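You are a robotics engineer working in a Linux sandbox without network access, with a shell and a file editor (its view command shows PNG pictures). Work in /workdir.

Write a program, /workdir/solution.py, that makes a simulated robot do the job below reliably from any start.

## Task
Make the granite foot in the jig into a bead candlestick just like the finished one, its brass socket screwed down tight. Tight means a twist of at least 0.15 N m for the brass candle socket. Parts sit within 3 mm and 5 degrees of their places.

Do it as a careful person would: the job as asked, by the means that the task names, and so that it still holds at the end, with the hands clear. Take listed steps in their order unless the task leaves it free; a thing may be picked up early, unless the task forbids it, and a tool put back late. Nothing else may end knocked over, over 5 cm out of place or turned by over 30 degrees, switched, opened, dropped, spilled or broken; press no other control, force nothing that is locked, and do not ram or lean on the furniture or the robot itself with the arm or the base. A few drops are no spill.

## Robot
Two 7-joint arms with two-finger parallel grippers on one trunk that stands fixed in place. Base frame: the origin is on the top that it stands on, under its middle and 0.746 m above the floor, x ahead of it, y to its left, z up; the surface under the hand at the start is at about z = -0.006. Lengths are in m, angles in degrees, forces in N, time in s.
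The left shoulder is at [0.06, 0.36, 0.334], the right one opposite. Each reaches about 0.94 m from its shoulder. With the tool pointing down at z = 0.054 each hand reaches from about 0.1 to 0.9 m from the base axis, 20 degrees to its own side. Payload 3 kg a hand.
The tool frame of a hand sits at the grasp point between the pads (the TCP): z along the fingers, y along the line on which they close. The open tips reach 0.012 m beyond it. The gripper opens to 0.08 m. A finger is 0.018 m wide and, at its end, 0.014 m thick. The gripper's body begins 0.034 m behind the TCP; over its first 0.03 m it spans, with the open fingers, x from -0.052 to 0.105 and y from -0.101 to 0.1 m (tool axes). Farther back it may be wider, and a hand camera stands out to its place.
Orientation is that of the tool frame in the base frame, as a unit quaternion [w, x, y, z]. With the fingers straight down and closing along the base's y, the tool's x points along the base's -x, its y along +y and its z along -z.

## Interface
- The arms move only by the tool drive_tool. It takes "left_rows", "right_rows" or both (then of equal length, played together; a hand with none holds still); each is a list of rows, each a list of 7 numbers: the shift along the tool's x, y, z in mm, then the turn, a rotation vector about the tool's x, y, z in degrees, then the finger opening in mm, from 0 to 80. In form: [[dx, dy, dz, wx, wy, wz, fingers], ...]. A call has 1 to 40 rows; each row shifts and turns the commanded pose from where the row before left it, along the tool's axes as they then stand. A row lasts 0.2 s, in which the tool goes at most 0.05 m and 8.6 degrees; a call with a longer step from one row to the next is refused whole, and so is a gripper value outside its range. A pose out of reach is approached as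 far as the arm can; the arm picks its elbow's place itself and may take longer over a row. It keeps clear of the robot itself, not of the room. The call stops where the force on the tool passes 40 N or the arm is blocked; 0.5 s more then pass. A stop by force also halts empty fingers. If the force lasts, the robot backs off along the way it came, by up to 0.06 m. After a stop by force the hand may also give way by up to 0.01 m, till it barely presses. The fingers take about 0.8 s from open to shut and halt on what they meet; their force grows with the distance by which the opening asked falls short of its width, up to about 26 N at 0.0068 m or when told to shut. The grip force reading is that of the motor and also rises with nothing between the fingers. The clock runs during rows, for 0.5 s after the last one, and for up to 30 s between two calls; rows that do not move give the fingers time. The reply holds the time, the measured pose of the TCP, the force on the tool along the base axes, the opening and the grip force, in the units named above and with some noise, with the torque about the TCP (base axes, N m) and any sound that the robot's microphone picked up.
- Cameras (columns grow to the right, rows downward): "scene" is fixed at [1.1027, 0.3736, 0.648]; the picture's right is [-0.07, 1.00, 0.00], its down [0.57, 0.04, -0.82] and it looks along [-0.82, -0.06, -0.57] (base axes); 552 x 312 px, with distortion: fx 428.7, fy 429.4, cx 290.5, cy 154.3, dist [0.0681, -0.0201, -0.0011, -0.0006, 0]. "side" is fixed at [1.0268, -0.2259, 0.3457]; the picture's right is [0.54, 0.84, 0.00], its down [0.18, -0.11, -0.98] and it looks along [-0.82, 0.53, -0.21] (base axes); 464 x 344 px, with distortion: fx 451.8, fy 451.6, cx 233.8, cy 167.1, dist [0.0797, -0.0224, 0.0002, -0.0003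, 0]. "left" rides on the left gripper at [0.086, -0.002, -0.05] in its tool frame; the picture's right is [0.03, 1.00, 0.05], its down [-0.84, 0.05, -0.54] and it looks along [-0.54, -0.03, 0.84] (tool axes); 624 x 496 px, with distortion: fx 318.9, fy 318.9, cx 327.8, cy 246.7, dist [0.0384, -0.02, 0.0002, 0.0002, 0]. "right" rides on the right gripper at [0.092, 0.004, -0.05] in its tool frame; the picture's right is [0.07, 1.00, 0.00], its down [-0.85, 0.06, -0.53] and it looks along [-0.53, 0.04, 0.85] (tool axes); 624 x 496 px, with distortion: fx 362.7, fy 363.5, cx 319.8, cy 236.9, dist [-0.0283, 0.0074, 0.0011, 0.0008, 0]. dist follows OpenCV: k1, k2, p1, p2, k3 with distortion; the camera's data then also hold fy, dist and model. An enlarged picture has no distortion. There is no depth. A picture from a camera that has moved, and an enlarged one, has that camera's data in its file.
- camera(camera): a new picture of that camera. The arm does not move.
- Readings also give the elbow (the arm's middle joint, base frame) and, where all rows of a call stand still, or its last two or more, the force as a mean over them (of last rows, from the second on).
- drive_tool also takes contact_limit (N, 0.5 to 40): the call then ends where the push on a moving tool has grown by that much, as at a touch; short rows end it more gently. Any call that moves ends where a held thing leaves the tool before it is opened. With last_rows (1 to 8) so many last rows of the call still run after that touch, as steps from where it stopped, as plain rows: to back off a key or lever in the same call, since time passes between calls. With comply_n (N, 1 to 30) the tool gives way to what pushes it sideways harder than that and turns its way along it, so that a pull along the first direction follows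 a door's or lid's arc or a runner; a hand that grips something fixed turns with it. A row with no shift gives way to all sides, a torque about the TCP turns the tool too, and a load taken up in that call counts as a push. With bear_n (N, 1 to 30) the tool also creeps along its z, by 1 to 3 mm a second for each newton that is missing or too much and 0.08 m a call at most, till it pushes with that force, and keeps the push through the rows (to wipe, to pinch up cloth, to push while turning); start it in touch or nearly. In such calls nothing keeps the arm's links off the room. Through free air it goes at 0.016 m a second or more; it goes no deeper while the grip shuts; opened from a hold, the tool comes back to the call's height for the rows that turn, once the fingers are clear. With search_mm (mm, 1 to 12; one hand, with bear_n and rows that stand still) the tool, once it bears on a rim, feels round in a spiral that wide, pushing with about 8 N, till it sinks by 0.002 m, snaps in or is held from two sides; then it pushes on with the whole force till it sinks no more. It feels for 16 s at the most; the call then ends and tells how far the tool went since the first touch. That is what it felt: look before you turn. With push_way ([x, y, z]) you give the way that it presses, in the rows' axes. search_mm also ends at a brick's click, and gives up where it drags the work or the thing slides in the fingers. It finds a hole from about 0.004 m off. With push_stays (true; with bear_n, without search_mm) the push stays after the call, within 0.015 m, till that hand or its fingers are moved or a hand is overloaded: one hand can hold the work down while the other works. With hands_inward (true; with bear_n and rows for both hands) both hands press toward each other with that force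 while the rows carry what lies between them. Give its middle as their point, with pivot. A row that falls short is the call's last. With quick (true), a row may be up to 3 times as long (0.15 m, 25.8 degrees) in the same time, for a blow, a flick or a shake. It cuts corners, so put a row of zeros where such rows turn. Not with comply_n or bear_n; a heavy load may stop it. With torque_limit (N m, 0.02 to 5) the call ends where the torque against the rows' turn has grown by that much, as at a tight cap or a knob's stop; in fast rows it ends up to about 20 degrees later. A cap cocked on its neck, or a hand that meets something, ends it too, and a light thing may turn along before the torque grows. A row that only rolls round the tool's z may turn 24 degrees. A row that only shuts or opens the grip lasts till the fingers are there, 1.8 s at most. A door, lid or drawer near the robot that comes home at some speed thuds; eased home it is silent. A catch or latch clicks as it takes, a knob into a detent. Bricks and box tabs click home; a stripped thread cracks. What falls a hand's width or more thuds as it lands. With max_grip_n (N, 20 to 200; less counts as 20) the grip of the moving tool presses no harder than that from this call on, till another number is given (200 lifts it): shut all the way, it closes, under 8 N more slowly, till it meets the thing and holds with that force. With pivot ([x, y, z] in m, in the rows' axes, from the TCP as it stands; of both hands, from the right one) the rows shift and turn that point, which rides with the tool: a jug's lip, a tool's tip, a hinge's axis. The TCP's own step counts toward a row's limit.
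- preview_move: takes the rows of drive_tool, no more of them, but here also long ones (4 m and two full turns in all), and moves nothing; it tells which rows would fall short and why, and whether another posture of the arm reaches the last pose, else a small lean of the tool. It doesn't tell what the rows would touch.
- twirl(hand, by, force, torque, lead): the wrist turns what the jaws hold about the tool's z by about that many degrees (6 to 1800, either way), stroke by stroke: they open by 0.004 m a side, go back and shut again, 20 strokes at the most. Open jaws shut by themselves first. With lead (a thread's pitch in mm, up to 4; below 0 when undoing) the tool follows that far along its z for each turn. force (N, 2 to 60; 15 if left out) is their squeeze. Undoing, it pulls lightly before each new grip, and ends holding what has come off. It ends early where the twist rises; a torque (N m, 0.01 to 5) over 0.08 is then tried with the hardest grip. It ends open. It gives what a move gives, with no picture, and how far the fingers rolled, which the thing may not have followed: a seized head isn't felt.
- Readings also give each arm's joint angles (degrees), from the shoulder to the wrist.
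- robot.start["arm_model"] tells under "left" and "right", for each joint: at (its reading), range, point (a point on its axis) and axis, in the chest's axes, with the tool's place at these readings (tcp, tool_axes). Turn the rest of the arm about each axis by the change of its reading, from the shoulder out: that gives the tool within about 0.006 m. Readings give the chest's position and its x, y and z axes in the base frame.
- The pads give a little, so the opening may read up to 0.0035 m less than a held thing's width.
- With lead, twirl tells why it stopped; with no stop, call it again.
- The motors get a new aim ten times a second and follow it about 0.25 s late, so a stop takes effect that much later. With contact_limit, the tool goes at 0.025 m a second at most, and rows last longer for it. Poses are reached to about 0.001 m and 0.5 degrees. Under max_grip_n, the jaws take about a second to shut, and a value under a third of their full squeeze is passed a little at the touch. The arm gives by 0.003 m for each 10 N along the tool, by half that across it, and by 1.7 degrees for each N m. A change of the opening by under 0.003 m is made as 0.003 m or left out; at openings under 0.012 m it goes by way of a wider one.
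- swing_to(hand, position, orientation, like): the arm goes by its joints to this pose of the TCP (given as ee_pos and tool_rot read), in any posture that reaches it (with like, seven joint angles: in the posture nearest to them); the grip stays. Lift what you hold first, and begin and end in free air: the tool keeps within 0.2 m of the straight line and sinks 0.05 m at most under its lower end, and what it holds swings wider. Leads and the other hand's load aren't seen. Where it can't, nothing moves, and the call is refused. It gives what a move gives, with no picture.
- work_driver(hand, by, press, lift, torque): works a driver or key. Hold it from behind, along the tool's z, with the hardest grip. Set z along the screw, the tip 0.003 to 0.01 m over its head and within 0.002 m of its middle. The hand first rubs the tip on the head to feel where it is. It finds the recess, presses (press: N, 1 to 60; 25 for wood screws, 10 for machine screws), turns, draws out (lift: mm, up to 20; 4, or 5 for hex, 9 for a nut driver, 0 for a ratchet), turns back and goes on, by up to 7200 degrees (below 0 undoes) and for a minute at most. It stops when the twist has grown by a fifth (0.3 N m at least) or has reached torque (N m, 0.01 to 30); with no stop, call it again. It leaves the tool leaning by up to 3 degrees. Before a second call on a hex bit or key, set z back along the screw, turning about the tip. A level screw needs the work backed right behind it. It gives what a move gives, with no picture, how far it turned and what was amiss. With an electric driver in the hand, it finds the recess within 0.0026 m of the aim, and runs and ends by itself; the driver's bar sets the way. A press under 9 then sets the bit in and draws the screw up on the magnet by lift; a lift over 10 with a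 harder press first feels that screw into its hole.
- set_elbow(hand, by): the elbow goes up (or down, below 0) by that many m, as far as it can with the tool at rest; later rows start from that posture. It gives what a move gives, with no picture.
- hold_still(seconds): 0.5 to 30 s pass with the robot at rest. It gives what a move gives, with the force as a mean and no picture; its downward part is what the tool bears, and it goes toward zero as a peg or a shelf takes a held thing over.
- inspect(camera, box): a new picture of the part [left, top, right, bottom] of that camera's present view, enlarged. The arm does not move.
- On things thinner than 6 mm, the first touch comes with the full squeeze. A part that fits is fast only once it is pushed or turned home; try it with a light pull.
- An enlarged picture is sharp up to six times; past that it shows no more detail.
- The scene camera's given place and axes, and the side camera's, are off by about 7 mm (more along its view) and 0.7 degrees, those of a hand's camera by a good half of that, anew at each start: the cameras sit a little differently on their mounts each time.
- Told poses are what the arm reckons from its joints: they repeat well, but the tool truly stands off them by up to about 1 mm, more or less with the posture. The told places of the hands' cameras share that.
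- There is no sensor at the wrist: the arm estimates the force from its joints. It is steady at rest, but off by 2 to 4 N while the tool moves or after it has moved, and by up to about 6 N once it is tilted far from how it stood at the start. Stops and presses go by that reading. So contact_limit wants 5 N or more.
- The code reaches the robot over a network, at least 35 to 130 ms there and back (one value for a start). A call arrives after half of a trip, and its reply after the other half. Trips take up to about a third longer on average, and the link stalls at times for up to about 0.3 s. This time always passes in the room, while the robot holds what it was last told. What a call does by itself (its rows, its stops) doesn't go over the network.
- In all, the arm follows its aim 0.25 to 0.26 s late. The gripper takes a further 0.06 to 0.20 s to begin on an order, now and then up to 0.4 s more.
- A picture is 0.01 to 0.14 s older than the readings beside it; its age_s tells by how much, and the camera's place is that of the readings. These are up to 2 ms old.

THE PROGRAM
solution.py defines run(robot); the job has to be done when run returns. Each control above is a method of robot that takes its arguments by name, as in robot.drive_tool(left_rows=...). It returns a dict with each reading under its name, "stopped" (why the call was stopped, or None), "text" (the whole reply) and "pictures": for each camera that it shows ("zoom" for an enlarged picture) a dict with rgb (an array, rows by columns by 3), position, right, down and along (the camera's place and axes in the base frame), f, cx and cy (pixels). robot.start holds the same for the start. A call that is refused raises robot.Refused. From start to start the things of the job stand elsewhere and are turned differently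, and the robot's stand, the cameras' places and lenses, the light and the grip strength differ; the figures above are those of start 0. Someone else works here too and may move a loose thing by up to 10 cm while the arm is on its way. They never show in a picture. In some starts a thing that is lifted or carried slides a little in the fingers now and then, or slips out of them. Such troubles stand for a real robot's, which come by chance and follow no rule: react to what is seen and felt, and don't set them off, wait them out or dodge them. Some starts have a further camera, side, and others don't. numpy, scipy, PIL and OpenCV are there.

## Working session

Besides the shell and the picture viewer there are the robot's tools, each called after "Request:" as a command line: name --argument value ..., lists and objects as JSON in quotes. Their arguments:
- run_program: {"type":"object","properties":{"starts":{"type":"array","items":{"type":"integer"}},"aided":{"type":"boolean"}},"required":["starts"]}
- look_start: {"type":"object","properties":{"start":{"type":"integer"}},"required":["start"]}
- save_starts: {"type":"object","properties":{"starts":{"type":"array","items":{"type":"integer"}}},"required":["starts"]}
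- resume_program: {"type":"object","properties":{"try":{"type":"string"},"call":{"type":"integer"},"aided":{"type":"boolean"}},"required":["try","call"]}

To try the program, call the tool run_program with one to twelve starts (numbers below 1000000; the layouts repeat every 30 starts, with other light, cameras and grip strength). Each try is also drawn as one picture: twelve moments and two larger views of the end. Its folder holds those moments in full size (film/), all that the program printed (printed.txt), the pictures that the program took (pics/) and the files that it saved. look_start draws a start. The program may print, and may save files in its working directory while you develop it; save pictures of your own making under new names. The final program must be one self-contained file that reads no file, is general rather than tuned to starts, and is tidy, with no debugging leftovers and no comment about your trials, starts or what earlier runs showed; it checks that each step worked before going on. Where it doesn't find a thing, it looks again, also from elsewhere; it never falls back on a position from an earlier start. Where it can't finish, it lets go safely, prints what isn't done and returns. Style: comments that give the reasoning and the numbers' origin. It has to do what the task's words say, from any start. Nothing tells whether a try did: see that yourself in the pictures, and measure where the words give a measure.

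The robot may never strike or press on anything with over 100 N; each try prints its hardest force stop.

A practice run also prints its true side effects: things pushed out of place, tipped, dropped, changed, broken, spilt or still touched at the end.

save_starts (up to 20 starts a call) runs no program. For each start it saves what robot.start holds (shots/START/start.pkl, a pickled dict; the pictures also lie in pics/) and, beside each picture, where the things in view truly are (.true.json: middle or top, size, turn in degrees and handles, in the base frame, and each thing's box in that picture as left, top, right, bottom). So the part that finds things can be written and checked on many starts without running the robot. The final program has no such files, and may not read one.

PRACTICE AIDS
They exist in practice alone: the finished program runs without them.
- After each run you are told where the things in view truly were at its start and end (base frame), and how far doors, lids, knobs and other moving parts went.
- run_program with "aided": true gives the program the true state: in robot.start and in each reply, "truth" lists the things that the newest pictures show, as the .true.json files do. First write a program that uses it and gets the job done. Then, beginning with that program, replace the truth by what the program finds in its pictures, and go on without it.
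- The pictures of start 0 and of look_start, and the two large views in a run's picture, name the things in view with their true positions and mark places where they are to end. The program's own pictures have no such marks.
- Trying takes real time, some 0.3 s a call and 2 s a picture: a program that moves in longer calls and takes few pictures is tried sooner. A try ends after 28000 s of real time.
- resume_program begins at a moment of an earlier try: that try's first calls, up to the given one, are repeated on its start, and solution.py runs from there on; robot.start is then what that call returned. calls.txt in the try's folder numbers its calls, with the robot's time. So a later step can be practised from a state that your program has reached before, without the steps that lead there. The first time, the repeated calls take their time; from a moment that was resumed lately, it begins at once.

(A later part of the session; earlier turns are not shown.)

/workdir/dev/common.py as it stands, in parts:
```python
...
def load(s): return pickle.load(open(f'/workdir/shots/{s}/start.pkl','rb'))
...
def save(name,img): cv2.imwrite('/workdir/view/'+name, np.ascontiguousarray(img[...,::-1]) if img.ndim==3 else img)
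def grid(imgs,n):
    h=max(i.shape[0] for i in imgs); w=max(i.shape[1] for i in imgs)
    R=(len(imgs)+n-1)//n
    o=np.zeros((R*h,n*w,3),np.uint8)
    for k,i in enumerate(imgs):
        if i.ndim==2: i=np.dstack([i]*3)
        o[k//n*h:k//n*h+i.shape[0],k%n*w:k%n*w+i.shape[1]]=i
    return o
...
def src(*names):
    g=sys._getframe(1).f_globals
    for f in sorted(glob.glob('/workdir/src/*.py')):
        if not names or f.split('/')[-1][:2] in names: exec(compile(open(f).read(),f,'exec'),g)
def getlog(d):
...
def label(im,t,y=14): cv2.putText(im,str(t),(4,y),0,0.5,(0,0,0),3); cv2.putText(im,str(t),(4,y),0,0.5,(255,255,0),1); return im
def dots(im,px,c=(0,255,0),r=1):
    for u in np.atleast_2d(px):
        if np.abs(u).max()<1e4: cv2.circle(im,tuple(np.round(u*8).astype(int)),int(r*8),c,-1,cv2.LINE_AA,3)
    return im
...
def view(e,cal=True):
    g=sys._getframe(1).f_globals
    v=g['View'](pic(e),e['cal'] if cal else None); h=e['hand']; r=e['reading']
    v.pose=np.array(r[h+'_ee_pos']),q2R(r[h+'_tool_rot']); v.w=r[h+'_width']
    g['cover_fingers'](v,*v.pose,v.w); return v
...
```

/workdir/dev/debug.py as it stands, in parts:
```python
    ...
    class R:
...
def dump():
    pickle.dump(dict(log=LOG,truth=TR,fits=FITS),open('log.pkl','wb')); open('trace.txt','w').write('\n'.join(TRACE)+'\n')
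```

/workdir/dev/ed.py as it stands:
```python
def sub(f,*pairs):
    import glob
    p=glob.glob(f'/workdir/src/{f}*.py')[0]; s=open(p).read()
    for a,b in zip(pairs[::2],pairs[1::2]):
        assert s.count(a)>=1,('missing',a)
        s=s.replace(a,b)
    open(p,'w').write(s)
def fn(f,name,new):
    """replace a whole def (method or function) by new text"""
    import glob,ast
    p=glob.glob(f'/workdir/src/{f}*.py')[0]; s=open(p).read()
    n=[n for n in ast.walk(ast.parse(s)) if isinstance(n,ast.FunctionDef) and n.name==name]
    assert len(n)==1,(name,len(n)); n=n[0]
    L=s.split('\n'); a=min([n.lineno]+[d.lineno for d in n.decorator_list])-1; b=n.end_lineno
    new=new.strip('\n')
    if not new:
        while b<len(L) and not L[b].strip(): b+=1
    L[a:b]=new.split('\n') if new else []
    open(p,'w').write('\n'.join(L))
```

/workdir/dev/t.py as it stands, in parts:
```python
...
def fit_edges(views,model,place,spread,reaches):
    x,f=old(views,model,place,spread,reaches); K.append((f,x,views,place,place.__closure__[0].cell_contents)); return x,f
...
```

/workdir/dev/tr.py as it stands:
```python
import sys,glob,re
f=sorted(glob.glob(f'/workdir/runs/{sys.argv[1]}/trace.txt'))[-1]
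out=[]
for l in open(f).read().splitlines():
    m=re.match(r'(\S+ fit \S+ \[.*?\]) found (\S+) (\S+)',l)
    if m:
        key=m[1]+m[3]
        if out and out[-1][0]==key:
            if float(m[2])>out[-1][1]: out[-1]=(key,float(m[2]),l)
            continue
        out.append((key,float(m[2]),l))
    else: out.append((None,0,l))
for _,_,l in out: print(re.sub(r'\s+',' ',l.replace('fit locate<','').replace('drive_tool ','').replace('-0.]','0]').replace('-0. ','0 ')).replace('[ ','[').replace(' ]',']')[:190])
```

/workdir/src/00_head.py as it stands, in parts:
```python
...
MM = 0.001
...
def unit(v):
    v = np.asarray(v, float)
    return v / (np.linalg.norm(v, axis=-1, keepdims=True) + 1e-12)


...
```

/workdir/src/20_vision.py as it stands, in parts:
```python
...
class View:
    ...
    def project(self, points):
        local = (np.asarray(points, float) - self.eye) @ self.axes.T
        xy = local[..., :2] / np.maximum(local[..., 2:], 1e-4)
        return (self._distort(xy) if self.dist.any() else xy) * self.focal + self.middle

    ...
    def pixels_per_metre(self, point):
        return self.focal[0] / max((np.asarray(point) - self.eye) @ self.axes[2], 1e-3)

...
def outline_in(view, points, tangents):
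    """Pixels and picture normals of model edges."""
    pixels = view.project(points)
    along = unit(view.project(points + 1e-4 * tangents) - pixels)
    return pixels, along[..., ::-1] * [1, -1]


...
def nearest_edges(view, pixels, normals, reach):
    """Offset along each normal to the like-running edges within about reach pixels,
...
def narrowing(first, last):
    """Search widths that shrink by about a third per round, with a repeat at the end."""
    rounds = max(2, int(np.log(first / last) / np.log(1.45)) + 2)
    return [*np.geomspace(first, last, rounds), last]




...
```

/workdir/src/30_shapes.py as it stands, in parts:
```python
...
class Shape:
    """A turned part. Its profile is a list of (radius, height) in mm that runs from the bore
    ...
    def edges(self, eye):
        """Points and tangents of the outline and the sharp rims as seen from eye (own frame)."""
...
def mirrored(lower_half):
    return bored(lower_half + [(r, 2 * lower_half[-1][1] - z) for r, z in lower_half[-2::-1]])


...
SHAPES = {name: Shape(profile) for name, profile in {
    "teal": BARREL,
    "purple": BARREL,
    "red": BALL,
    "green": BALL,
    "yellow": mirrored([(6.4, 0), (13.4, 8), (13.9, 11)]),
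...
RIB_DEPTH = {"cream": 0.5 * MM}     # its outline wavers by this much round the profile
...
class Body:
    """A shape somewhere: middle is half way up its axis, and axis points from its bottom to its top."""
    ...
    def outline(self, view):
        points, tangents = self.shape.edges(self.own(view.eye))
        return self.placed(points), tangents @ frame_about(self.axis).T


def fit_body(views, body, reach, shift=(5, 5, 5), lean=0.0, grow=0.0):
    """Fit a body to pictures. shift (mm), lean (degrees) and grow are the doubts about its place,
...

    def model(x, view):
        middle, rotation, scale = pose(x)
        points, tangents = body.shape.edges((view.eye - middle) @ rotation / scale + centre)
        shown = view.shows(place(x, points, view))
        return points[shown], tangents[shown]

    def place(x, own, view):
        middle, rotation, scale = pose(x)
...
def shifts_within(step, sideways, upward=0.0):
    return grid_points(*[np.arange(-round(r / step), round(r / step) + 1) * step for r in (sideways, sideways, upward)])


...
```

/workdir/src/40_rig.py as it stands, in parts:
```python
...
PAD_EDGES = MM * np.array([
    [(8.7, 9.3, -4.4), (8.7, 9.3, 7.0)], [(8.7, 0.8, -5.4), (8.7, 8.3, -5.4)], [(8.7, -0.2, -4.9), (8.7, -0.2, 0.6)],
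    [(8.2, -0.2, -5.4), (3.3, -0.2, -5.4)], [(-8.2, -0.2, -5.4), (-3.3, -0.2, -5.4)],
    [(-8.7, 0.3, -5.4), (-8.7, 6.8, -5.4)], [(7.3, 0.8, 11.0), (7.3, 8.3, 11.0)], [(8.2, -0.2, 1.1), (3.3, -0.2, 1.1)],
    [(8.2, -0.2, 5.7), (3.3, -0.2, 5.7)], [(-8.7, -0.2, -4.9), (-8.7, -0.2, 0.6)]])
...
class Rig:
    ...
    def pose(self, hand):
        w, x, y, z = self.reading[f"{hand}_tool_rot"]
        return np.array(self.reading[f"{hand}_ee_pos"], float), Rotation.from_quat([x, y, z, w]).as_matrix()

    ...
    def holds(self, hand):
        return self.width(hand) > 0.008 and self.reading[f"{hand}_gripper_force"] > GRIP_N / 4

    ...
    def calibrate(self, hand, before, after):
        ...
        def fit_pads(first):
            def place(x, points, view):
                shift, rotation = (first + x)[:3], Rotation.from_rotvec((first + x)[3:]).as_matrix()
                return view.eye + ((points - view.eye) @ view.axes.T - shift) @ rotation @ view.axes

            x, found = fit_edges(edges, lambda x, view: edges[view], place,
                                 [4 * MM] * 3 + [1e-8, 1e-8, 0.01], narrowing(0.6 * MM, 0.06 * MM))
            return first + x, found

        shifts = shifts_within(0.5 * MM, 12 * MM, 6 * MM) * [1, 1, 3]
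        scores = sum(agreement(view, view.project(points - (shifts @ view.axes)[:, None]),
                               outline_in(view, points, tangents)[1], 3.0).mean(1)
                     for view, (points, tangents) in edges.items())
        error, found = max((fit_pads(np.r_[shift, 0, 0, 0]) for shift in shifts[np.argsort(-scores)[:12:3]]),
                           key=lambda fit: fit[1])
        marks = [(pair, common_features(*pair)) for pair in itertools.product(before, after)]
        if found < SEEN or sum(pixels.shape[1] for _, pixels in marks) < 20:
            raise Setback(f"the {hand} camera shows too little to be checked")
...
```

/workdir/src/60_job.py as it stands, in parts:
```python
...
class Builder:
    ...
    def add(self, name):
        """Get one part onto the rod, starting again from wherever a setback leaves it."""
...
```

View /workdir/view/a.png

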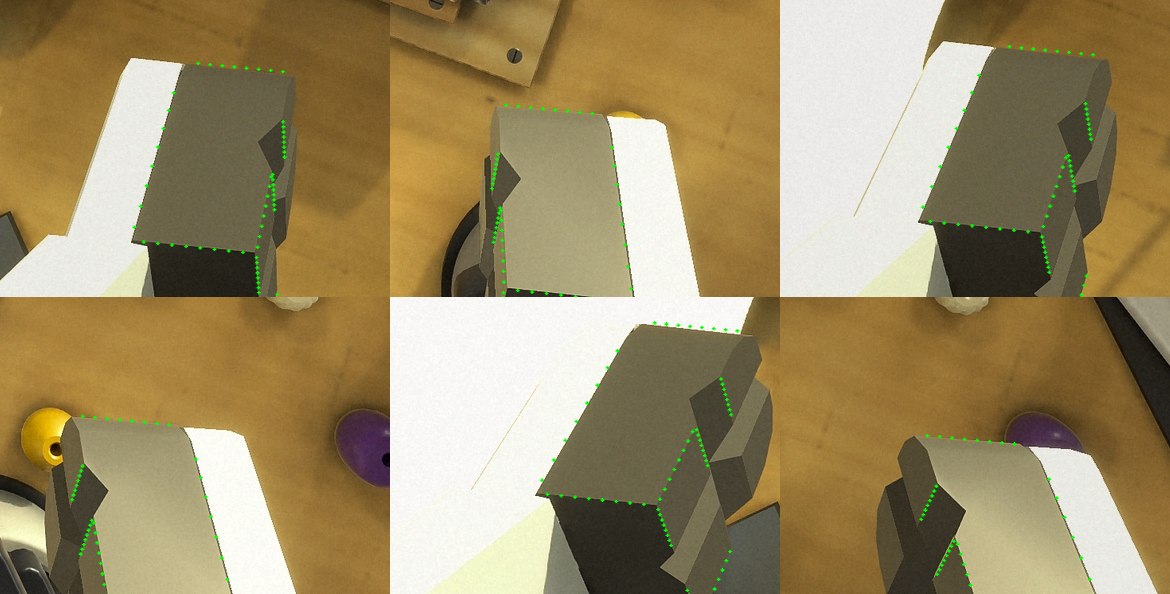

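```bash
cd /workdir/dev && cat padfit.py | head -60; python cal.py '02[34]_start*' 2>&1 | cut -c5-
```

```text
exec(open('../src/00_head.py').read()); exec(open('../src/20_vision.py').read())
from common import *
def q2R(q): return Rotation.from_quat([q[1],q[2],q[3],q[0]]).as_matrix()
L=pickle.load(open('../runs/012_start7/log.pkl','rb'))
G0=np.array([8.75,-5.4,9.3,14.0,7.0,10.6,0.6,6.2,2.8,0.0])*MM
def lines(G):
    hx,zb,t,to,xt,zt,g0,g1,gx,dy=G
    return np.array([[(hx,t,zb+.001),(hx,t,0.007)],[(hx,.001,zb),(hx,t-.001,zb)],[(hx,0,zb+.0005),(hx,0,g0-.0005)],[(hx-.0005,0,zb),(gx+.0005,0,zb)],[(-hx+.0005,0,zb),(-gx-.0005,0,zb)],
      [(-hx,0.0005,zb),(-hx,0.007,zb)],[(xt,.001,zt),(xt,t-.001,zt)],[(hx-.0005,0,g0),(gx+.0005,0,g0)],[(hx-.0005,0,g1),(gx+.0005,0,g1)],[(-hx,0,zb+.0005),(-hx,0,g0-.0005)]])+[0,dy,0]
ims=[]
for h,idx in (('right',[1,2,4,5,7,8]),('left',[10,11,13,14,16,17])):
    V=[]
    for i in idx:
        r=L[i][1]; v=View(r['pictures']['zoom']); v.w=r['pose'][h+'_width']; v.p=np.array(r['pose'][h+'_ee_pos']); v.R=q2R(r['pose'][h+'_tool_rot']); v.sg=-1 if i%3==1 else 1; V.append(v)
        print(v.w,((v.eye-v.p)@v.R*1000).round(2), np.degrees(Rotation.from_matrix(v.axes@v.R).as_rotvec()).round(2))
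    def model(x,v):
        k,t=np.meshgrid(np.arange(10),np.linspace(0,1,8)); return np.stack([k.ravel(),t.ravel(),0*t.ravel()],1),np.tile([0,1.,0],(80,1))*100
    def place(x,own,v):
        Ls=lines(G0+x[6:])[own[:,0].astype(int)]; P=Ls[:,0]+(Ls[:,1]-Ls[:,0])*own[:,1:2]
        P=(P+[0,v.w/2,0])*[1,v.sg,1]; W=v.p+P@v.R.T
        loc=((W-v.eye)@v.axes.T-x[:3])@Rotation.from_rotvec(x[3:6]).as_matrix()
        return v.eye+loc@v.axes
    best=None
    for d in itertools.product((-3,0,3),(-3,0,3),(-4,0,4)):
        o=np.zeros(16);o[:3]=np.array(d)*MM
        x,f=fit_edges(V,model,lambda x,a,v:place(x+o,a,v),[.004]*3+[.007]*3+[.0003,1e-7]+[.0003]*8,narrowing(1.5*MM,0.06*MM))
        if best is None or f>best[1]: best=(x+o,f)
    x,f=best; print(h,f,(x[:3]*1000).round(2),np.degrees(x[3:6]).round(2),((G0+x[6:])*1000).round(2))
    for v in V[:2]:
        im=v.rgb.copy()
        for u in v.project(place(x,model(x,v)[0],v)): cv2.circle(im,tuple(np.round(u).astype(int)),1,(0,255,0),-1)
        ims.append(im[60:470,80:560])
save('o.png',grid(ims,4))
v=View(L[18][1]['pictures']['left'])
def atmast(px):
    r=v.rays(np.array(px)-[624,496]); n=unit(v.eye*[1,1,0]); t=-(v.eye@n)/(r@n); P=v.eye+r*t; return np.round([np.cross(n,UP)@P,P[2]],3)
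for px in [(907,551),(971,553),(910,575),(969,578),(918,590),(960,590),(927,700),(946,700),(915,985),(930,985),(906,630),(977,608)]: print(px,atmast(px))
v=View(L[19][1]['pictures']['left'])
for px,z in [((1470,730),0.105),((1476,790),0.105),((1250,750),0.11),((1481,745),0),((1578,945),0),((1370,953),0),((1607,718),0),((1732,709),0),((1739,827),0)]: print(px,v.on_level(np.array(px)-[1248,496],z).round(3))
start32 10 left [0.57, 0.57, 0.57, 0.57, 0.62] [-0.1  3.1 -8.7 -0.2 -7.2 -2.8] 7.5s
start32 24 right [0.3, 0.3, 0.3, 0.3, 0.35] [-0.1 -1.6  1.   5.2 -0.9 -4.2] 7.1s
start34 10 right [0.53, 0.53, 0.53, 0.53, 0.56] [ 8.3  0.6  2.4  2.7  0.3 10.3] 7.5s
start34 24 left [0.47, 0.47, 0.47, 0.21, 0.52] [-0.9  3.6  1.8  8.2  2.2  1.7] 7.9s
start41 10 right [0.48, 0.48, 0.48, 0.48, 0.49] [ 1.   3.2 -2.4 -9.4 -2.5 -2.7] 7.3s
start41 24 left [0.38, 0.39, 0.36, 0.38, 0.44] [-2.3 -1.1  4.4 -0.7  9.1 -3.2] 7.7s
start47 14 right [0.3, 0.22, 0.28, 0.24, 0.32] [-0.5 -2.3  0.4  3.7  3.3  8.9] 7.4s
start47 28 left [0.4, 0.4, 0.4, 0.39, 0.49] [-3.3  4.3 -1.1  7.8  9.6 -0.4] 7.2s
start30 14 right [0.19, 0.19, 0.19, 0.19] FAIL 7.1s
start30 28 right [0.23, 0.23, 0.23, 0.23, 0.23] [-1.7  0.2  8.  -0.6  1.3 -6.9] 7.1s
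start30 42 left [0.3, 0.3, 0.3, 0.3, 0.35] [-1.2 -2.8  1.7  3.8  5.5 -0.1] 7.0s
start32 10 left [0.55, 0.55, 0.55, 0.55, 0.62] [-0.2  2.9 -8.7 -0.5 -7.5 -2.7] 7.2s
start32 24 right [0.33, 0.33, 0.33, 0.33, 0.36] [-0.3 -1.5  0.9  5.5 -0.6 -6.5] 7.1s
start34 10 right [0.5, 0.5, 0.5, 0.5, 0.53] [ 8.7  0.4  2.2  2.7 -0.3  9.9] 7.2s
start34 24 right [0.59, 0.59, 0.59, 0.59, 0.6] [8.6 0.4 2.2 3.1 0.5 9.9] 7.3s
start34 38 left [0.49, 0.49, 0.49, 0.24, 0.55] [-1.5  3.5  1.6  7.5  3.1  2.5] 7.7s
start43 10 left [0.52, 0.52, 0.24, 0.52, 0.56] [-3.7 -1.2 -7.8  5.1  1.3  2.1] 7.2s
start43 24 right [0.53, 0.53, 0.53, 0.53, 0.56] [-1.6  1.  -3.2  2.6 -0.9 -1.3] 7.7s
start48 10 left [0.34, 0.34, 0.34, 0.34, 0.34] [ 2.1  0.1  9.5  0.4 -0.6 -1.6] 7.3s
start48 24 right [0.52, 0.52, 0.52, 0.52, 0.52] [-0.5  2.3  1.   0.3 -4.4 -4.3] 7.2s
start51 10 left [0.55, 0.55, 0.55, 0.56, 0.56] [ 3.1 -2.   0.5  0.7  0.4 -3.6] 7.3s
start51 24 right [0.41, 0.41, 0.41, 0.41, 0.44] [-1.5 -0.9  3.3 -0.3 -1.6 -3.2] 6.9s
start55 14 right [0.21, 0.21, 0.21, 0.15] FAIL 6.4s
start55 28 right [0.22, 0.22, 0.15, 0.22] FAIL 6.5s
start55 42 right [0.17, 0.17, 0.17, 0.14] FAIL 6.4s
start59 10 left [0.36, 0.36, 0.36, 0.36, 0.41] [-2.  -0.2 -0.4  5.4 -0.9 -2.5] 7.6s
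start59 24 right [0.52, 0.52, 0.52, 0.52, 0.61] [-1.6  3.6  2.9  5.7  1.4  0.7] 7.6s
```

```bash
cd /workdir/dev && cat > pad2.py <<'E'
from common import *
src()
np.set_printoptions(suppress=True,legacy='1.25',linewidth=200)
S=[]; seen=set()
for run in sorted(glob.glob('/workdir/runs/0[12]*_start*'))[::-1]:
    run=run.split('/')[-1]
    if run<'017': continue
    try: L=getlog(run)['log']
    except Exception: continue
    for i,e in list(enumerate(L))[::-1]:
        if e['tag'].startswith('calibrate') and not L[i-1]['tag'].startswith('calibrate') and (run[4:],e['hand']) not in seen:
            seen.add((run[4:],e['hand']))
            err=e['cal'] if np.any(e['cal']) else np.array([.3,.5,-2.3,0,0,3.7])*1e-3
            S.append((run,e['hand'],err,[dict(pic=x['pic'],reading=x['reading'],hand=x['hand'],cal=err) for x in L[i:i+6]]))
pickle.dump(S,open('pads.pkl','wb'))
for run,hand,err,E in S:
    res=[];W=[]
    for k,e in enumerate(E):
        v=view(e); p,R=v.pose; side=(-1,1)[k%2]
        lines=p+(PAD_EDGES+[0,v.w/2,0])*[1,side,1]@R.T
        P=np.linspace(lines[:,0],lines[:,1],8).reshape(-1,3); T=np.tile(unit(lines[:,1]-lines[:,0]),(8,1))
        px,n=outline_in(v,P,T); ppm=v.pixels_per_metre(P.mean(0))
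        o,w=nearest_edges(v,px,n,0.2*MM*ppm)
        res.append((o*side/ppm*1e3).reshape(8,10)); W.append(w.reshape(8,10))
    res,W=np.array(res),np.array(W)
    print(run[9:],hand[0],((v.eye-p)@R*1e3).round(),'f',round(v.focal[0]),(100*(res*W).sum((0,1))/W.sum((0,1))).round().astype(int),'edge0 by view',(100*(res*W).sum(1)/(W.sum(1)+1e-9))[:,0].round().astype(int))
E
python pad2.py
```

```text
59 r [ 83.   3. -50.] f 1126 [ 3  1 -3  3 -2 -1 -6 -1  3 -5] edge0 by view [-2  0  1  1 15  4]
59 l [ 96.   4. -51.] f 1184 [-2  2 -9  5 -1 -3 -9  1  5 -7] edge0 by view [-31   2 -15   1   2   6]
55 r [ 94.   1. -51.] f 1082 [                   4                   10                    4                  -30 -9223372036854775808 -9223372036854775808                   12                   -4                   -5
                   17] edge0 by view [ 19 -19  18 -21  20 -16]
51 r [ 91.  -6. -48.] f 1063 [ 0  3 -2  0 -2 -4 -9 -1  2 -3] edge0 by view [-3 -1  2 -1  6 -5]
51 l [ 95.   6. -48.] f 1194 [-2  2 -5  0  0 -3 -6 -1  1 -4] edge0 by view [-8 -4 -7  0  3  5]
48 r [ 86.  -0. -49.] f 1130 [-1  2 -3  2 -2 -3 -7 -2  2 -5] edge0 by view [-11  -2   3  -6   2   8]
48 l [ 83.   5. -38.] f 1095 [ 0 -2 -4  4 -3 -4 -2 -1  1 -6] edge0 by view [-2 -7 -3 -3 10  9]
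43 r [ 88.   2. -53.] f 1067 [  4   1  -4   2  -2  -2 -11  -1   2  -3] edge0 by view [11  6  3 -7 13  2]
43 l [ 99.   1. -54.] f 1200 [-2  2 -7  1  2  1 -7 -1  5 -7] edge0 by view [-12   5 -13  -1   1   2]
34 l [ 85.  -6. -52.] f 1148 [-1 -1 -6  2 -1  1 -8  0  3 -6] edge0 by view [-10  -4  -3   2   2   5]
34 r [ 89.  14. -44.] f 1084 [-1  0 -4  3  0  3 -5  0  5 -4] edge0 by view [ 1 -6 -1 -2  3 -1]
32 r [ 92.  -4. -44.] f 1026 [                   0                    3                   -3                    2 -9223372036854775808 -9223372036854775808                   -6                   -1                    3
                    0] edge0 by view [-6 -1  3 -1 11 -6]
32 l [ 93.  -2. -55.] f 1075 [ 2  2 -4  2 -2 -2 -6 -2  1 -4] edge0 by view [-5  3  0  7  4  4]
30 l [ 91.  -4. -44.] f 1112 [                   0                    5                   -4                    2 -9223372036854775808 -9223372036854775808                   -5                   -1                    4
                    1] edge0 by view [-4 -4  0  0  5  1]
30 r [ 82.  -4. -40.] f 1000 [                   0                    3                   -5                    4                    8 -9223372036854775808                   -6                   -1                    7
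                   -3] edge0 by view [-4 -3  1 -3  6  2]
47 l [ 85.  -7. -53.] f 1052 [ -1   2  -4   5  -6   1 -10   2   5 -10] edge0 by view [-14  -2  -8   3   1   9]
47 r [ 86.   3. -48.] f 1034 [-4 -2  5 -9 -1  2  0  8  5  6] edge0 by view [ 25 -18 -10  -3   0  -7]
41 l [ 90.   1. -47.] f 1151 [-1  3 -8  4 -1  1 -6 -1  4 -5] edge0 by view [-8 -2 -7  0  4  5]
41 r [ 86.   5. -54.] f 1062 [ -1   2  -2   2  -2 -10 -13  -1   2  -2] edge0 by view [-3 -1 -2  1 -1  0]
50 r [ 89.   5. -48.] f 1114 [-4 -1 -2  4 -1  3 -5 -2  4 -6] edge0 by view [-8 -8 -4 -3 -8  5]
50 l [ 87.   6. -49.] f 1059 [-5 -6 18  5 -3 -1  0  7 -8 -1] edge0 by view [  2  12 -14   1   1 -10]
39 r [ 84.  -5. -47.] f 1096 [  2   3  -6   3  -1  -2 -12  -2   3  -5] edge0 by view [-1 -5  5 -2 10  4]
39 l [ 94.   4. -51.] f 1190 [-2 -1 -2  4 -1  5 -6 -2  4 -7] edge0 by view [-5 -9 -1 -2  1  3]/workdir/dev/pad2.py:26: RuntimeWarning: invalid value encountered in divide
  print(run[9:],hand[0],((v.eye-p)@R*1e3).round(),'f',round(v.focal[0]),(100*(res*W).sum((0,1))/W.sum((0,1))).round().astype(int),'edge0 by view',(100*(res*W).sum(1)/(W.sum(1)+1e-9))[:,0].round().astype(int))
/workdir/dev/pad2.py:26: RuntimeWarning: invalid value encountered in cast
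  print(run[9:],hand[0],((v.eye-p)@R*1e3).round(),'f',round(v.focal[0]),(100*(res*W).sum((0,1))/W.sum((0,1))).round().astype(int),'edge0 by view',(100*(res*W).sum(1)/(W.sum(1)+1e-9))[:,0].round().astype(int))
```

```bash
cd /workdir/dev && python - <<'E'
from ed import *
sub('40','''            x, found = fit_edges(edges, lambda x, view: edges[view], place,
                                 [4 * MM] * 3 + [1e-8, 1e-8, 0.01], narrowing(0.6 * MM, 0.06 * MM))
''','''            def model(x, view):
                in_picture = view.holds(view.project(place(x, edges[view][0], view)))
                return [values[in_picture] for values in edges[view]]

            spread = [4 * MM] * 3 + [1e-8, 1e-8, 0.01]
            x, found = fit_edges(edges, model, place, spread, narrowing(0.6 * MM, 0.07 * MM))
''','''shifts = shifts_within(0.5 * MM, 12 * MM, 6 * MM) * [1, 1, 3]''','''shifts = shifts_within(0.5 * MM, 12 * MM, 6 * MM) * [1, 1, 3]      # it is off most along its view''')
E
python cal.py '024_start[35][025]' 2>&1 | cut -c5-;python cal.py '023_start47' 2>&1 | cut -c5-
```

```text
start30 14 right [0.52, 0.52, 0.52, 0.52, 0.49] [-2.1  0.3  7.8 -0.6  2.2 -4.8] 7.3s
start30 28 right [0.55, 0.55, 0.55, 0.55, 0.54] [-1.7  0.2  8.  -0.5  1.3 -6.9] 7.3s
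start30 42 left [0.53, 0.53, 0.53, 0.53, 0.62] [-1.2 -2.8  1.7  3.8  5.5 -0. ] 7.3s
start32 10 left [0.56, 0.55, 0.56, 0.56, 0.62] [-0.2  2.9 -8.7 -0.5 -7.5 -2.7] 7.7s
start32 24 right [0.54, 0.54, 0.54, 0.54, 0.59] [-0.3 -1.5  0.9  5.5 -0.6 -6.4] 7.3s
start55 14 right [0.54, 0.54, 0.54, 0.26, 0.58] [-0.7  0.9 -2.4  4.5  5.7  0.7] 6.7s
start55 28 right [0.55, 0.55, 0.26, 0.55, 0.53] [-0.5  0.9 -2.4  3.4  6.8  0.7] 7.3s
start55 42 right [0.47, 0.47, 0.47, 0.14, 0.5] [-0.6  1.1 -2.7  4.4  6.6  4.4] 6.6s
start47 14 right [0.35, 0.19, 0.32, 0.19, 0.39] [-0.5 -2.3  0.4  3.7  3.3  9. ] 7.3s
start47 28 left [0.39, 0.39, 0.39, 0.28, 0.49] [-3.3  4.3 -1.1  7.8  9.6 -0.4] 7.4s
```

```bash
cd /workdir && python dev/tr.py 024_start43 | grep -n -A22 "went grip the teal" | grep -v "confirm.*found 0.[01]" | head -32 | cut -c1-170; echo; python dev/tr.py 024_start51 | grep -A28 "went grip the socket" | grep -v "confirm.*found 0.[01]" | head -30 | cut -c1-170; echo; python dev/tr.py 024_start59 | grep -A26 "went grip the cream" | cut -c1-170
```

```text
46:161/64 went grip the teal part left cost 1.5 tilt 48 True [49. 13. -3. 149. 35. 63. 13.] gap 15.4 
47-163/64 fingers<pick at [204.5 93.9 80.3] w 40.6 g 0.1 F [-0.1, -2.4, -1.0] 
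48-163/65 confirm [64] found 0.81 teal at [202.1 92. 11.1] axis [0. 0. 1.] s 0.945 err [0.1 0. 0.1]
49-168/65 feel<pick at [206.4 91.4 15.5] w 40.6 g 0.0 F [0.4, 0.0, -0.5] 
50-169/65 fingers<pick at [206.4 91.5 15.4] w 27.3 g 17.5 F [0.3, 0.2, -0.8] 
51-173/65 fingers<add at [204.5 93.5 80.4] w 40.2 g 0.1 F [0.9, -0.8, -1.3] 
52-175/65 went look down left cost 0.3 tilt 33 330 [56. -16. 0 137. 14. 89. 22.] gap 45.0 
54-175/71 confirm [70] found 0.65 teal at [207.4 147. 11.1] axis [0.01 0.01 1.] s 0.941 err [-1.6 -1. 0.1]
56-175/73 confirm [72] found 0.65 socket at [239.6 -137.2 12.6] axis [0.67 0.74 0] s 0.941 err [-1.4 0.8 0.6]
57-175/74 confirm [73] found 0.25 socket at [81.5 67.6 16.3] axis [0.01 0.01 -1.] s 0.931 err [-159.5 205.6 4.3]
59-175/75 scan True
60-175/75 clutter 0
61:206/75 went grip the teal part left cost 1.3 tilt 40 True [49. 8. 3. 153. 7. 58. 4.] gap 23.6 
62-207/75 fingers<pick at [209.8 144.5 80.4] w 40.2 g 0.0 F [-0.7, -0.5, -1.3] 
63-207/76 confirm [75] found 0.74 teal at [208.5 147.5 11.1] axis [0.01 0 1.] s 0.944 err [-0.5 -0.5 0.1]
64-211/76 feel<pick at [211.4 145.1 16.2] w 40.2 g 0.0 F [-1.8, 0.2, -0.3] 
65-213/76 fingers<pick at [211.4 145.1 16.2] w 27.3 g 19.3 F [-2.1, 0.0, 0.2] 
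66-218/76 went put the teal part on the rod left cost 1.7 tilt 40 315 [66. 17. -3. 114. 12. 87. 13.] gap 24.5 
67-220/78 put_on_rod [76, 77] found 0.58 thread at [178.1 -43.2 151.1] axis [0 0. 1.] s 0.968 err [0.1 -0.2 -0.2]
68-220/79 look_at_held [78] found 0.67 teal at [193.5 -100.9 201.7] axis [0.04 -0.03 1.] s 0.943 err [0.5 0.1 0.7]
69-231/79 feel<put_on_rod at [180.1 -46.1 58.] w 27.3 g 18.5 F [-1.3, -0.1, -0.4] stopped in row 25 (left hand): the force on the tool changed by as muc 
70-233/79 fingers<release at [180.1 -46.1 58.] w 39.4 g 0.0 F [-1.9, 0.2, -0.5] 
71-240/80 check_seat [79] found 0.58 teal at [177.2 -44. 45.8] axis [0. 0 1.] s 0.941 err [-0.8 0. 1.8]
72-240/80 colour teal 0.81
73-240/80 == added teal
74-242/80 went look down left cost 0.6 tilt 33 30 [77. -7. -8. 133. 39. 56. 76.] gap 45.0 
75-242/85 confirm [84] found 0.46 cream at [127.7 -123.5 8.3] axis [0.02 0.01 1.] s 0.935 err [-0.3 -0.5 0.3]
76-242/85 scan True
77-242/85 clutter 0
78-273/85 feel<go at [127.3 -124.2 78.9] w 39.4 g 0.1 F [-0.5, -1.4, -0.3] 
79-273/85 went grip the cream part left cost 7.5 tilt -12 True [68. 12. 13. 142. 21. 24. -89.] gap 10.5 above 0.04
80-274/85 fingers<pick at [127.3 -124.1 78.8] w 35.1 g 0.1 F [-0.6, -1.4, 0.0] 

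524/142 went grip the socket part left cost 10.8 tilt -12 False [34. 23. 8. 135. 18. 13. -53.] gap 12.7 
526/142 fingers<pick at [466.1 4.5 76.] w 46.5 g 0.0 F [0.1, -1.2, 0.2] 
526/143 confirm [142] found 0.62 socket at [467.3 4.8 6.2] axis [0.97 0.24 0.] s 0.913 err [0.3 1.8 1.2]
531/143 feel<pick at [467.5 4.3 10.] w 46.5 g 0.0 F [-0.8, -1.3, 1.7] 
533/143 fingers<pick at [467.5 4.3 10.] w 34.2 g 18.2 F [-1.2, -1.2, 1.9] 
536/144 look_at_held [143] found 0.52 socket at [467.4 3.5 70.4] axis [0.97 0.25 0.01] s 0.912 err [0.4 1.5 0.4]
541/144 went put the socket part down left cost 0.4 tilt -12 None [34. 10. 5. 150. 7. 31. -164.] gap 45.0 
544/144 feel<put_down at [358.2 107.6 10.2] w 34.2 g 18.5 F [0.1, -1.9, 1.1] 
546/144 fingers<release at [358.1 107.5 10.1] w 46.2 g 0.0 F [-0.4, -1.3, 2.0] 
553/144 went look down left cost 0.6 tilt 33 270 [53. -10. -1. 131. -20. 86. -32.] gap 45.0 
553/149 confirm [148] found 0.55 socket at [354.3 109.5 6.2] axis [-0.29 -0.96 0.04] s 0.921 err [-0.7 0.5 1.2]
553/149 scan True
553/149 clutter 6
566/149 went grip the socket part left cost 2.1 tilt 40 True [58. 18. -5. 140. -37. 55. -23.] gap 41.2 
567/149 fingers<pick at [351.5 99.7 74.7] w 40.2 g 0.1 F [1.6, -1.6, -1.8] 
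567/150 confirm [149] found 0.55 socket at [355. 109.2 6.2] axis [-0.29 -0.96 0] s 0.919 err [0. 0.2 1.2]
573/150 feel<pick at [351.4 99. 8.3] w 40.2 g 0.1 F [1.4, -1.8, -0.4] 
575/150 fingers<pick at [351.4 98.9 8.4] w 25.8 g 18.3 F [1.5, -1.7, -0.4] 
579/150 fingers<add at [352.7 99.6 74.2] w 40.5 g 0.0 F [1.3, -0.9, -2.3] 
581/150 went look down left cost 0.3 tilt 33 270 [52. -10. 0. 132. -20. 86. -32.] gap 45.0 
581/156 confirm [155] found 0.55 socket at [350.3 87.3 5.1] axis [-0.22 -0.93 0.3] s 0.921 err [0.3 1.3 1.1]
581/156 scan True
581/156 clutter 21
596/156 went grip the socket part left cost 2.1 tilt 24 True [54. 14. -5. 144. -29. 40. -29.] gap 45.0 
597/156 fingers<pick at [348.3 78. 75.5] w 40.5 g 0.1 F [1.4, -1.8, -0.1] 
597/157 confirm [156] found 0.65 socket at [350.9 86.5 5.1] axis [-0.23 -0.92 0.31] s 0.920 err [0.9 0.5 1.1]
602/157 feel<pick at [349.1 78. 10.4] w 40.5 g 0.1 F [2.4, -0.7, -0.1] 
604/157 fingers<pick at [349.1 77.9 10.3] w 25.8 g 17.2 F [2.5, -0.8, 0.0] 
612/157 went put the socket part on the rod left cost 2.3 tilt -48 135 [66. 17. -1. 106. 15. 102. -164.] gap 9.9 
613/159 put_on_rod [157, 158] found 0.51 thread at [207.2 -41.7 141.5] axis [0. 0 1.] s 0.927 err [0.2 0.3 0]

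218/75 went grip the cream part left cost 8.1 tilt -28 True [68. 15. 8. 142. 11. 50. -167.] gap 5.2 
220/75 fingers<pick at [129.8 -8.6 74.3] w 36.4 g 0.1 F [1.9, 1.5, 3.4] 
220/76 confirm [75] found 0.69 cream at [123.5 -0.1 1.4] axis [-0.03 0.02 1.] s 0.984 err [-0.5 1.9 -1.6]
225/76 feel<pick at [124.4 -1. 10.1] w 36.4 g 0.1 F [1.9, 2.1, 3.4] 
226/76 fingers<pick at [124.5 -1.2 10.1] w 23.8 g 18.5 F [2.6, 3.4, 3.4] 
231/76 went put the cream part on the rod left cost 4.8 tilt -31 105 [66. -9. -1. 136. -5. 84. -188.] gap 45.0 
233/78 put_on_rod [76, 77] found 0.57 thread at [251. 30.3 149.9] axis [0 0 1.] s 0.967 err [0. -0.7 0.6]
233/79 look_at_held [78] found 0.73 cream at [277.1 56. 266.9] axis [0.06 -0.05 1.] s 0.984 err [0.1 2. -0.1]
240/79 feel<put_on_rod at [251.4 27.6 169.3] w 23.7 g 17.5 F [3.4, 4.7, 1.6] stopped in row 3 (left hand): the force on the tool changed by as much 
240/79 !! put_on_rod<add the cream part stopped 1.8 mm past the rod's tip
246/79 went put the cream part on the rod left cost 3.2 tilt -30 105 [67. -10. 0. 137. -7. 83. -185.] gap 35.0 
248/81 put_on_rod [79, 80] found 0.55 thread at [250.8 30.8 149.] axis [0 0. 1.] s 0.967 err [-0.2 -0.2 -0.3]
248/82 look_at_held [81] found 0.69 cream at [271.1 54.4 268.5] axis [0.09 -0.11 0.99] s 0.985 err [0.1 1.4 -0.5]
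248/82 !! put_on_rod<add the cream part has tipped in the fingers
251/82 went put the cream part on the rod left cost 5.1 tilt -21 150 [63. -14. 1. 141. 7. 73. -149.] gap 45.0 
252/84 put_on_rod [82, 83] found 0.56 thread at [250.6 31. 148.9] axis [0 0 1.] s 0.970 err [-0.4 0. -0.4]
252/85 look_at_held [84] found 0.83 cream at [232.8 63.3 266.2] axis [-0.14 0.09 0.99] s 0.988 err [0.8 -0.7 0.2]
261/85 feel<put_on_rod at [250.1 29.9 126.5] w 23.8 g 18.3 F [1.6, 2.1, 5.0] 
262/85 fingers<release at [250.3 29.8 126.5] w 35.8 g 0.1 F [1.9, 1.6, 4.0] 
269/86 check_seat [85] found 0.18 cream at [249.4 29.4 63.1] axis [-0.01 0. 1.] s 0.964 err [-1.6 -1.6 1.1]
271/86 went look from the side left cost 0.3 tilt -12 180 [54. -4. -6. 145. 12. 47. -140.] gap 45.0 
273/87 went look from the side left cost 0.6 tilt -12 120 [40. 3. 20. 136. -1. 53. -179.] gap 45.0 
273/88 check_seat [86, 87] found 0.54 cream at [251.4 30.2 61.5] axis [-0.03 0.04 1.] s 0.964 err [0.4 -0.8 -0.5]
273/88 colour cream 1.00
273/88 == added cream
279/88 went look down left cost 0.7 tilt 33 300 [53. -41. 3. 157. -1. 97. -5.] gap 45.0 
279/93 confirm [92] found 0.79 red at [154.3 222.1 5.8] axis [0. -0.01 1.] s 0.974 err [0.3 1.1 -1.2]
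```

```bash
cd /workdir/dev && cat > held.py <<'E'
from common import *
src()
np.set_printoptions(suppress=True,legacy='1.25',linewidth=200)
from collections import defaultdict
R=defaultdict(list); CASES=[]
for run in sorted(glob.glob('/workdir/runs/'+sys.argv[1])):
    run=run.split('/')[-1]
    try: D=getlog(run)
    except Exception: continue
    L=D['log']; F=D['fits']
    sc=[float(l.split()[3]) for l in open(f'/workdir/runs/{run}/trace.txt') if 'foot scale' in l]
    for i,e in enumerate(L):
        if e['tag'].startswith('look_at_held<put_on_rod') and e['truth']:
            v=view(e); fs=[f for f in F if f[0]==[i]]; th=[f for f in F if f[0]==[i-2,i-1]]
            if not fs or not th: continue
            f=max(fs,key=lambda f:f[-1]); t=max(th,key=lambda f:f[-1])
            err=f[3]-e['truth'][f[1]]['centre']; terr=(t[3]-e['truth']['foot']['centre'])*[1,1,0]
            d=unit(f[3]-v.eye); h=unit(v.pose[1][:,1]); 
            R[f[1]].append((run[9:],(err-terr)@d*1e3,(err-terr)@h*1e3,np.linalg.norm((err-terr)[:2])*1e3,(f[5]/sc[0]-1)*100,f[6]))
for k,r in R.items():
    a=np.array([x[1:] for x in r]); print(k,len(a),'depth %.1f±%.1f side %.1f±%.1f'%(a[:,0].mean(),a[:,0].std(),a[:,1].mean(),a[:,1].std()),'xy max',np.sort(a[:,2])[-3:].round(1),'grow%% %.1f±%.1f'%(a[:,3].mean(),a[:,3].std()),'found min %.2f'%a[:,4].min())
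E
python held.py '02[34]_start*'
```

```text
teal 10 depth -0.3±0.7 side 0.1±0.6 xy max [1.  1.  1.3] grow% 0.1±0.5 found min 0.54
cream 12 depth 1.4±1.9 side 0.1±0.4 xy max [1.9 2.  3.4] grow% 0.3±1.2 found min 0.49
red 10 depth -0.4±1.3 side -0.1±0.5 xy max [0.9 1.  1.2] grow% -0.1±0.6 found min 0.55
yellow 10 depth 0.4±0.5 side -0.0±0.4 xy max [0.6 0.8 1.2] grow% 0.8±0.5 found min 0.60
blue 9 depth 0.3±0.9 side -0.5±0.5 xy max [1.1 1.2 1.3] grow% 0.9±0.2 found min 0.63
pan 9 depth -0.4±0.4 side -0.1±0.5 xy max [1.1 1.1 1.2] grow% 0.6±0.2 found min 0.78
socket 11 depth -0.0±0.8 side -0.2±0.3 xy max [1.  1.3 1.5] grow% 0.2±0.5 found min 0.41
```

```bash
cd /workdir/dev && cat > cream.py <<'E'
from common import *
src()
np.set_printoptions(suppress=True,legacy='1.25',linewidth=200)
C=[]; ims=[]
for run in sorted(glob.glob('/workdir/runs/02[34]_start*')):
    run=run.split('/')[-1]
    D=getlog(run); L=D['log']; F=D['fits']
    sc=[float(l.split()[3]) for l in open(f'/workdir/runs/{run}/trace.txt') if 'foot scale' in l]
    for i,e in enumerate(L):
        if e['tag'].startswith('look_at_held<put_on_rod') and e['truth']:
            fs=[f for f in F if f[0]==[i]]; th=[f for f in F if f[0]==[i-2,i-1]]
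            f=max(fs,key=lambda f:f[-1]); t=max(th,key=lambda f:f[-1])
            if f[1]!='cream': continue
            terr=(t[3]-e['truth']['foot']['centre'])*[1,1,0]
            C.append((run,e,f,sc[0],terr)); v=view(e); im=v.rgb.copy()
            dots(im,v.project(Body('cream',SHAPES['cream'],*f[3:6]).outline(v)[0]),r=1.5)
            err=f[3]-e['truth']['cream']['centre']-terr
            ims.append(label(cv2.resize(im[60:440,120:500],None,fx=.8,fy=.8,interpolation=cv2.INTER_AREA),'%s d%.1f sc%.3f %s'%(run[9:],err@unit(f[3]-v.eye)*1e3,sc[0],e['truth']['foot']['size'][2])))
pickle.dump(C,open('cream.pkl','wb')); save('a.png',grid(ims,4))
E
python cream.py
```

```text
(no output)
```

View /workdir/view/a.png

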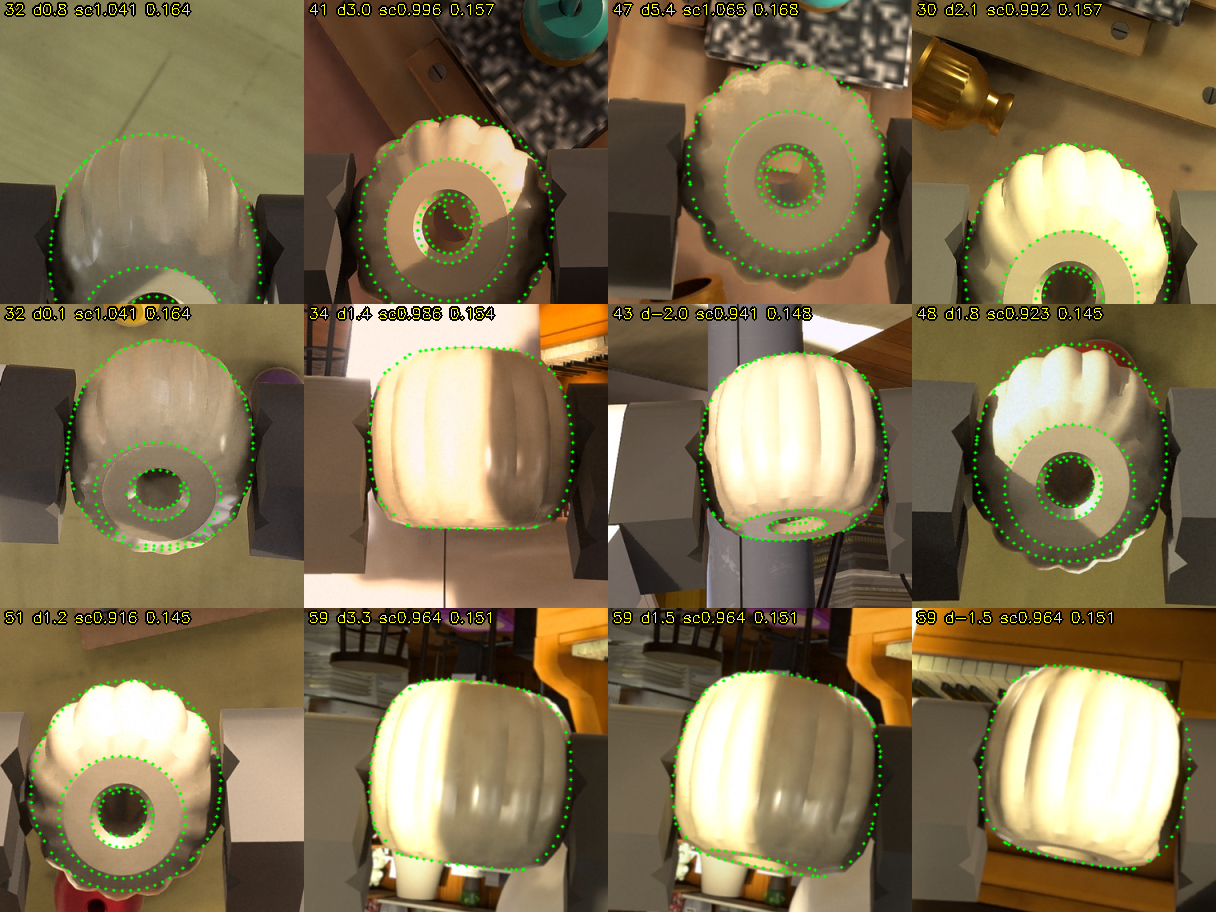

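```bash
cd /workdir/dev && cat > t.py <<'E'
from common import *
src()
np.set_printoptions(suppress=True,legacy='1.25',linewidth=200)
C=pickle.load(open('cream.pkl','rb'))
V=[view(c[1]) for c in C] if 0 else []
for c in C: V.append(view(c[1]))
class Rims(Shape):
    def edges(s,eye):
        p,t=Shape.edges(s,eye); k=(np.hypot(p[:,0],p[:,1])<8.5*MM)|(np.arange(len(p))%s.n==0); return p[k],t[k]
def test(tag,prof,last,n=1):
    sh=Rims(mirrored(prof)); sh.n=n; RIB_DEPTH['cream']=last*MM; out=[]
    for v,(run,e,f,sc,terr) in zip(V,C):
        b=Body('cream',sh,f[3],f[4],e['truth']['foot']['size'][2]/.1573)
        b,fo=fit_body([v],b,0.6*MM,shift=(2,2,2),lean=4,grow=0.003)
        err=b.middle-e['truth']['cream']['centre']-terr; out.append((err@unit(b.middle-v.eye)*1e3,np.hypot(*err[:2])*1e3,fo))
    o=np.array(out); print(tag,o[:,0].round(1),'%.1f±%.1f'%(o[:,0].mean(),o[:,0].std()),'xy',np.sort(o[:,1])[-3:].round(1),'found %.2f min %.2f'%(o[:,2].mean(),o[:,2].min()))
P=[(7.8, 0), (10.8, 2.3), (12.2, 5.7), (12.6, 10)]
test('base',P,.5); test('.25',P,.25); test('rims',P,.12,6)
for r0 in (7.6,8.0): test('rims %.1f'%r0,[(r0,0)]+P[1:],.12,6)
for d in (-.2,): test('r%.1f'%d,P[:1]+[(r+d,z) for r,z in P[1:]],.5)
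test('alt',[(8,0),(10.6,2.3),(12,5.7),(12.6,10)],.4)
test('alt',[(8,0),(10.4,2.3),(12,5.7),(12.7,10)],.3)
E
python t.py
```

```text
base [ 1.6  5.1  7.7  3.4  0.7 -0.1 -2.6  3.3  3.4  1.3 -1.  -4.3] 1.5±3.2 xy [1.9 2.4 4.3] found 0.63 min 0.49
.25 [ 1.4  5.6  7.6  2.5 -0.1 -0.4 -2.6  2.9  3.3  1.  -1.2 -4.5] 1.3±3.2 xy [1.9 2.5 4.4] found 0.51 min 0.35
rims [ 1.8  6.2  6.5  1.3  1.5 -0.7 -2.6  3.9  5.2  0.6 -1.1 -5.1] 1.5±3.4 xy [2.2 2.5 5.1] found 0.40 min 0.22
rims 7.6 [ 1.   4.8  5.2  1.3  4.  -1.  -2.8  4.5  4.2  0.3 -0.8 -5.2] 1.3±3.2 xy [2.1 2.7 5.2] found 0.43 min 0.27
rims 8.0 [ 0.5  7.9  7.8  1.7  0.8 -0.4 -2.1  5.4  3.2  1.  -1.  -4.9] 1.7±3.7 xy [2.  2.1 4.8] found 0.39 min 0.22
r-0.2 [ 0.8  5.1  6.8  2.6 -0.4 -0.3 -2.9  3.1  2.9  1.1 -0.9 -4.4] 1.1±3.1 xy [2.2 2.7 4.3] found 0.62 min 0.49
alt [ 0.3  7.1  8.5  2.2 -1.3 -0.2 -2.6  3.8  2.7  1.2 -0.7 -4.3] 1.4±3.6 xy [2.1 2.5 4.2] found 0.57 min 0.43
alt [-0.1  6.9  8.7  1.7 -0.8 -0.5 -2.7  4.2  2.2  0.9 -0.8 -4.3] 1.3±3.6 xy [1.9 2.5 4.2] found 0.51 min 0.37
```

```bash
cd /workdir/dev && cat > t.py <<'E'
from common import *
src()
np.set_printoptions(suppress=True,legacy='1.25',linewidth=200)
C=pickle.load(open('cream.pkl','rb'))
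ims=[]
for k,(run,e,f,sc,terr) in enumerate(C):
    v=view(e); T=e['truth']
    print(run[9:],sc,T['foot']['size'],T['cream']['size'],T['cream'].get('tilt'),T['red']['size'],T['pan']['size'], round(v.w*1e3,1))
    if k in (1,2,8,5,6,11):
        d=unit(f[3]-v.eye); m=f[3]-d*((f[3]-T['cream']['centre']-terr)@d)
        im=v.rgb.copy(); dots(im,v.project(Body('cream',SHAPES['cream'],m,f[4],sc).outline(v)[0]),r=1); ims.append(im[80:470,120:520])
save('a.png',grid(ims,3))
E
python t.py
```

```text
32 1.041 [0.075, 0.075, 0.164] [0.027, 0.027, 0.021] 4 [0.034, 0.034, 0.03] [0.059, 0.059, 0.012] 25.9
41 0.996 [0.072, 0.072, 0.157] [0.026, 0.026, 0.02] 1 [0.032, 0.032, 0.029] [0.056, 0.056, 0.011] 24.8
47 1.065 [0.077, 0.077, 0.168] [0.028, 0.028, 0.021] 1 [0.034, 0.034, 0.031] [0.06, 0.06, 0.012] 26.5
30 0.992 [0.072, 0.072, 0.157] [0.026, 0.026, 0.02] 2 [0.032, 0.032, 0.029] [0.056, 0.056, 0.011] 24.9
32 1.041 [0.075, 0.075, 0.164] [0.027, 0.027, 0.021] 4 [0.034, 0.034, 0.03] [0.059, 0.059, 0.012] 26.1
34 0.986 [0.071, 0.071, 0.154] [0.026, 0.026, 0.02] 2 [0.032, 0.032, 0.029] [0.055, 0.055, 0.011] 24.6
43 0.941 [0.068, 0.068, 0.148] [0.025, 0.025, 0.019] 3 [0.03, 0.03, 0.027] [0.053, 0.053, 0.01] 23.4
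48 0.923 [0.067, 0.067, 0.145] [0.024, 0.024, 0.019] 1 [0.03, 0.03, 0.027] [0.052, 0.052, 0.01] 22.6
51 0.916 [0.067, 0.067, 0.145] [0.024, 0.024, 0.019] 1 [0.03, 0.03, 0.027] [0.052, 0.052, 0.01] 22.8
59 0.964 [0.07, 0.07, 0.151] [0.025, 0.025, 0.019] 4 [0.031, 0.031, 0.028] [0.054, 0.054, 0.011] 23.8
59 0.964 [0.07, 0.07, 0.151] [0.025, 0.025, 0.019] 11 [0.031, 0.031, 0.028] [0.054, 0.054, 0.011] 23.7
59 0.964 [0.07, 0.07, 0.151] [0.025, 0.025, 0.019] 1 [0.031, 0.031, 0.028] [0.054, 0.054, 0.011] 23.7
```

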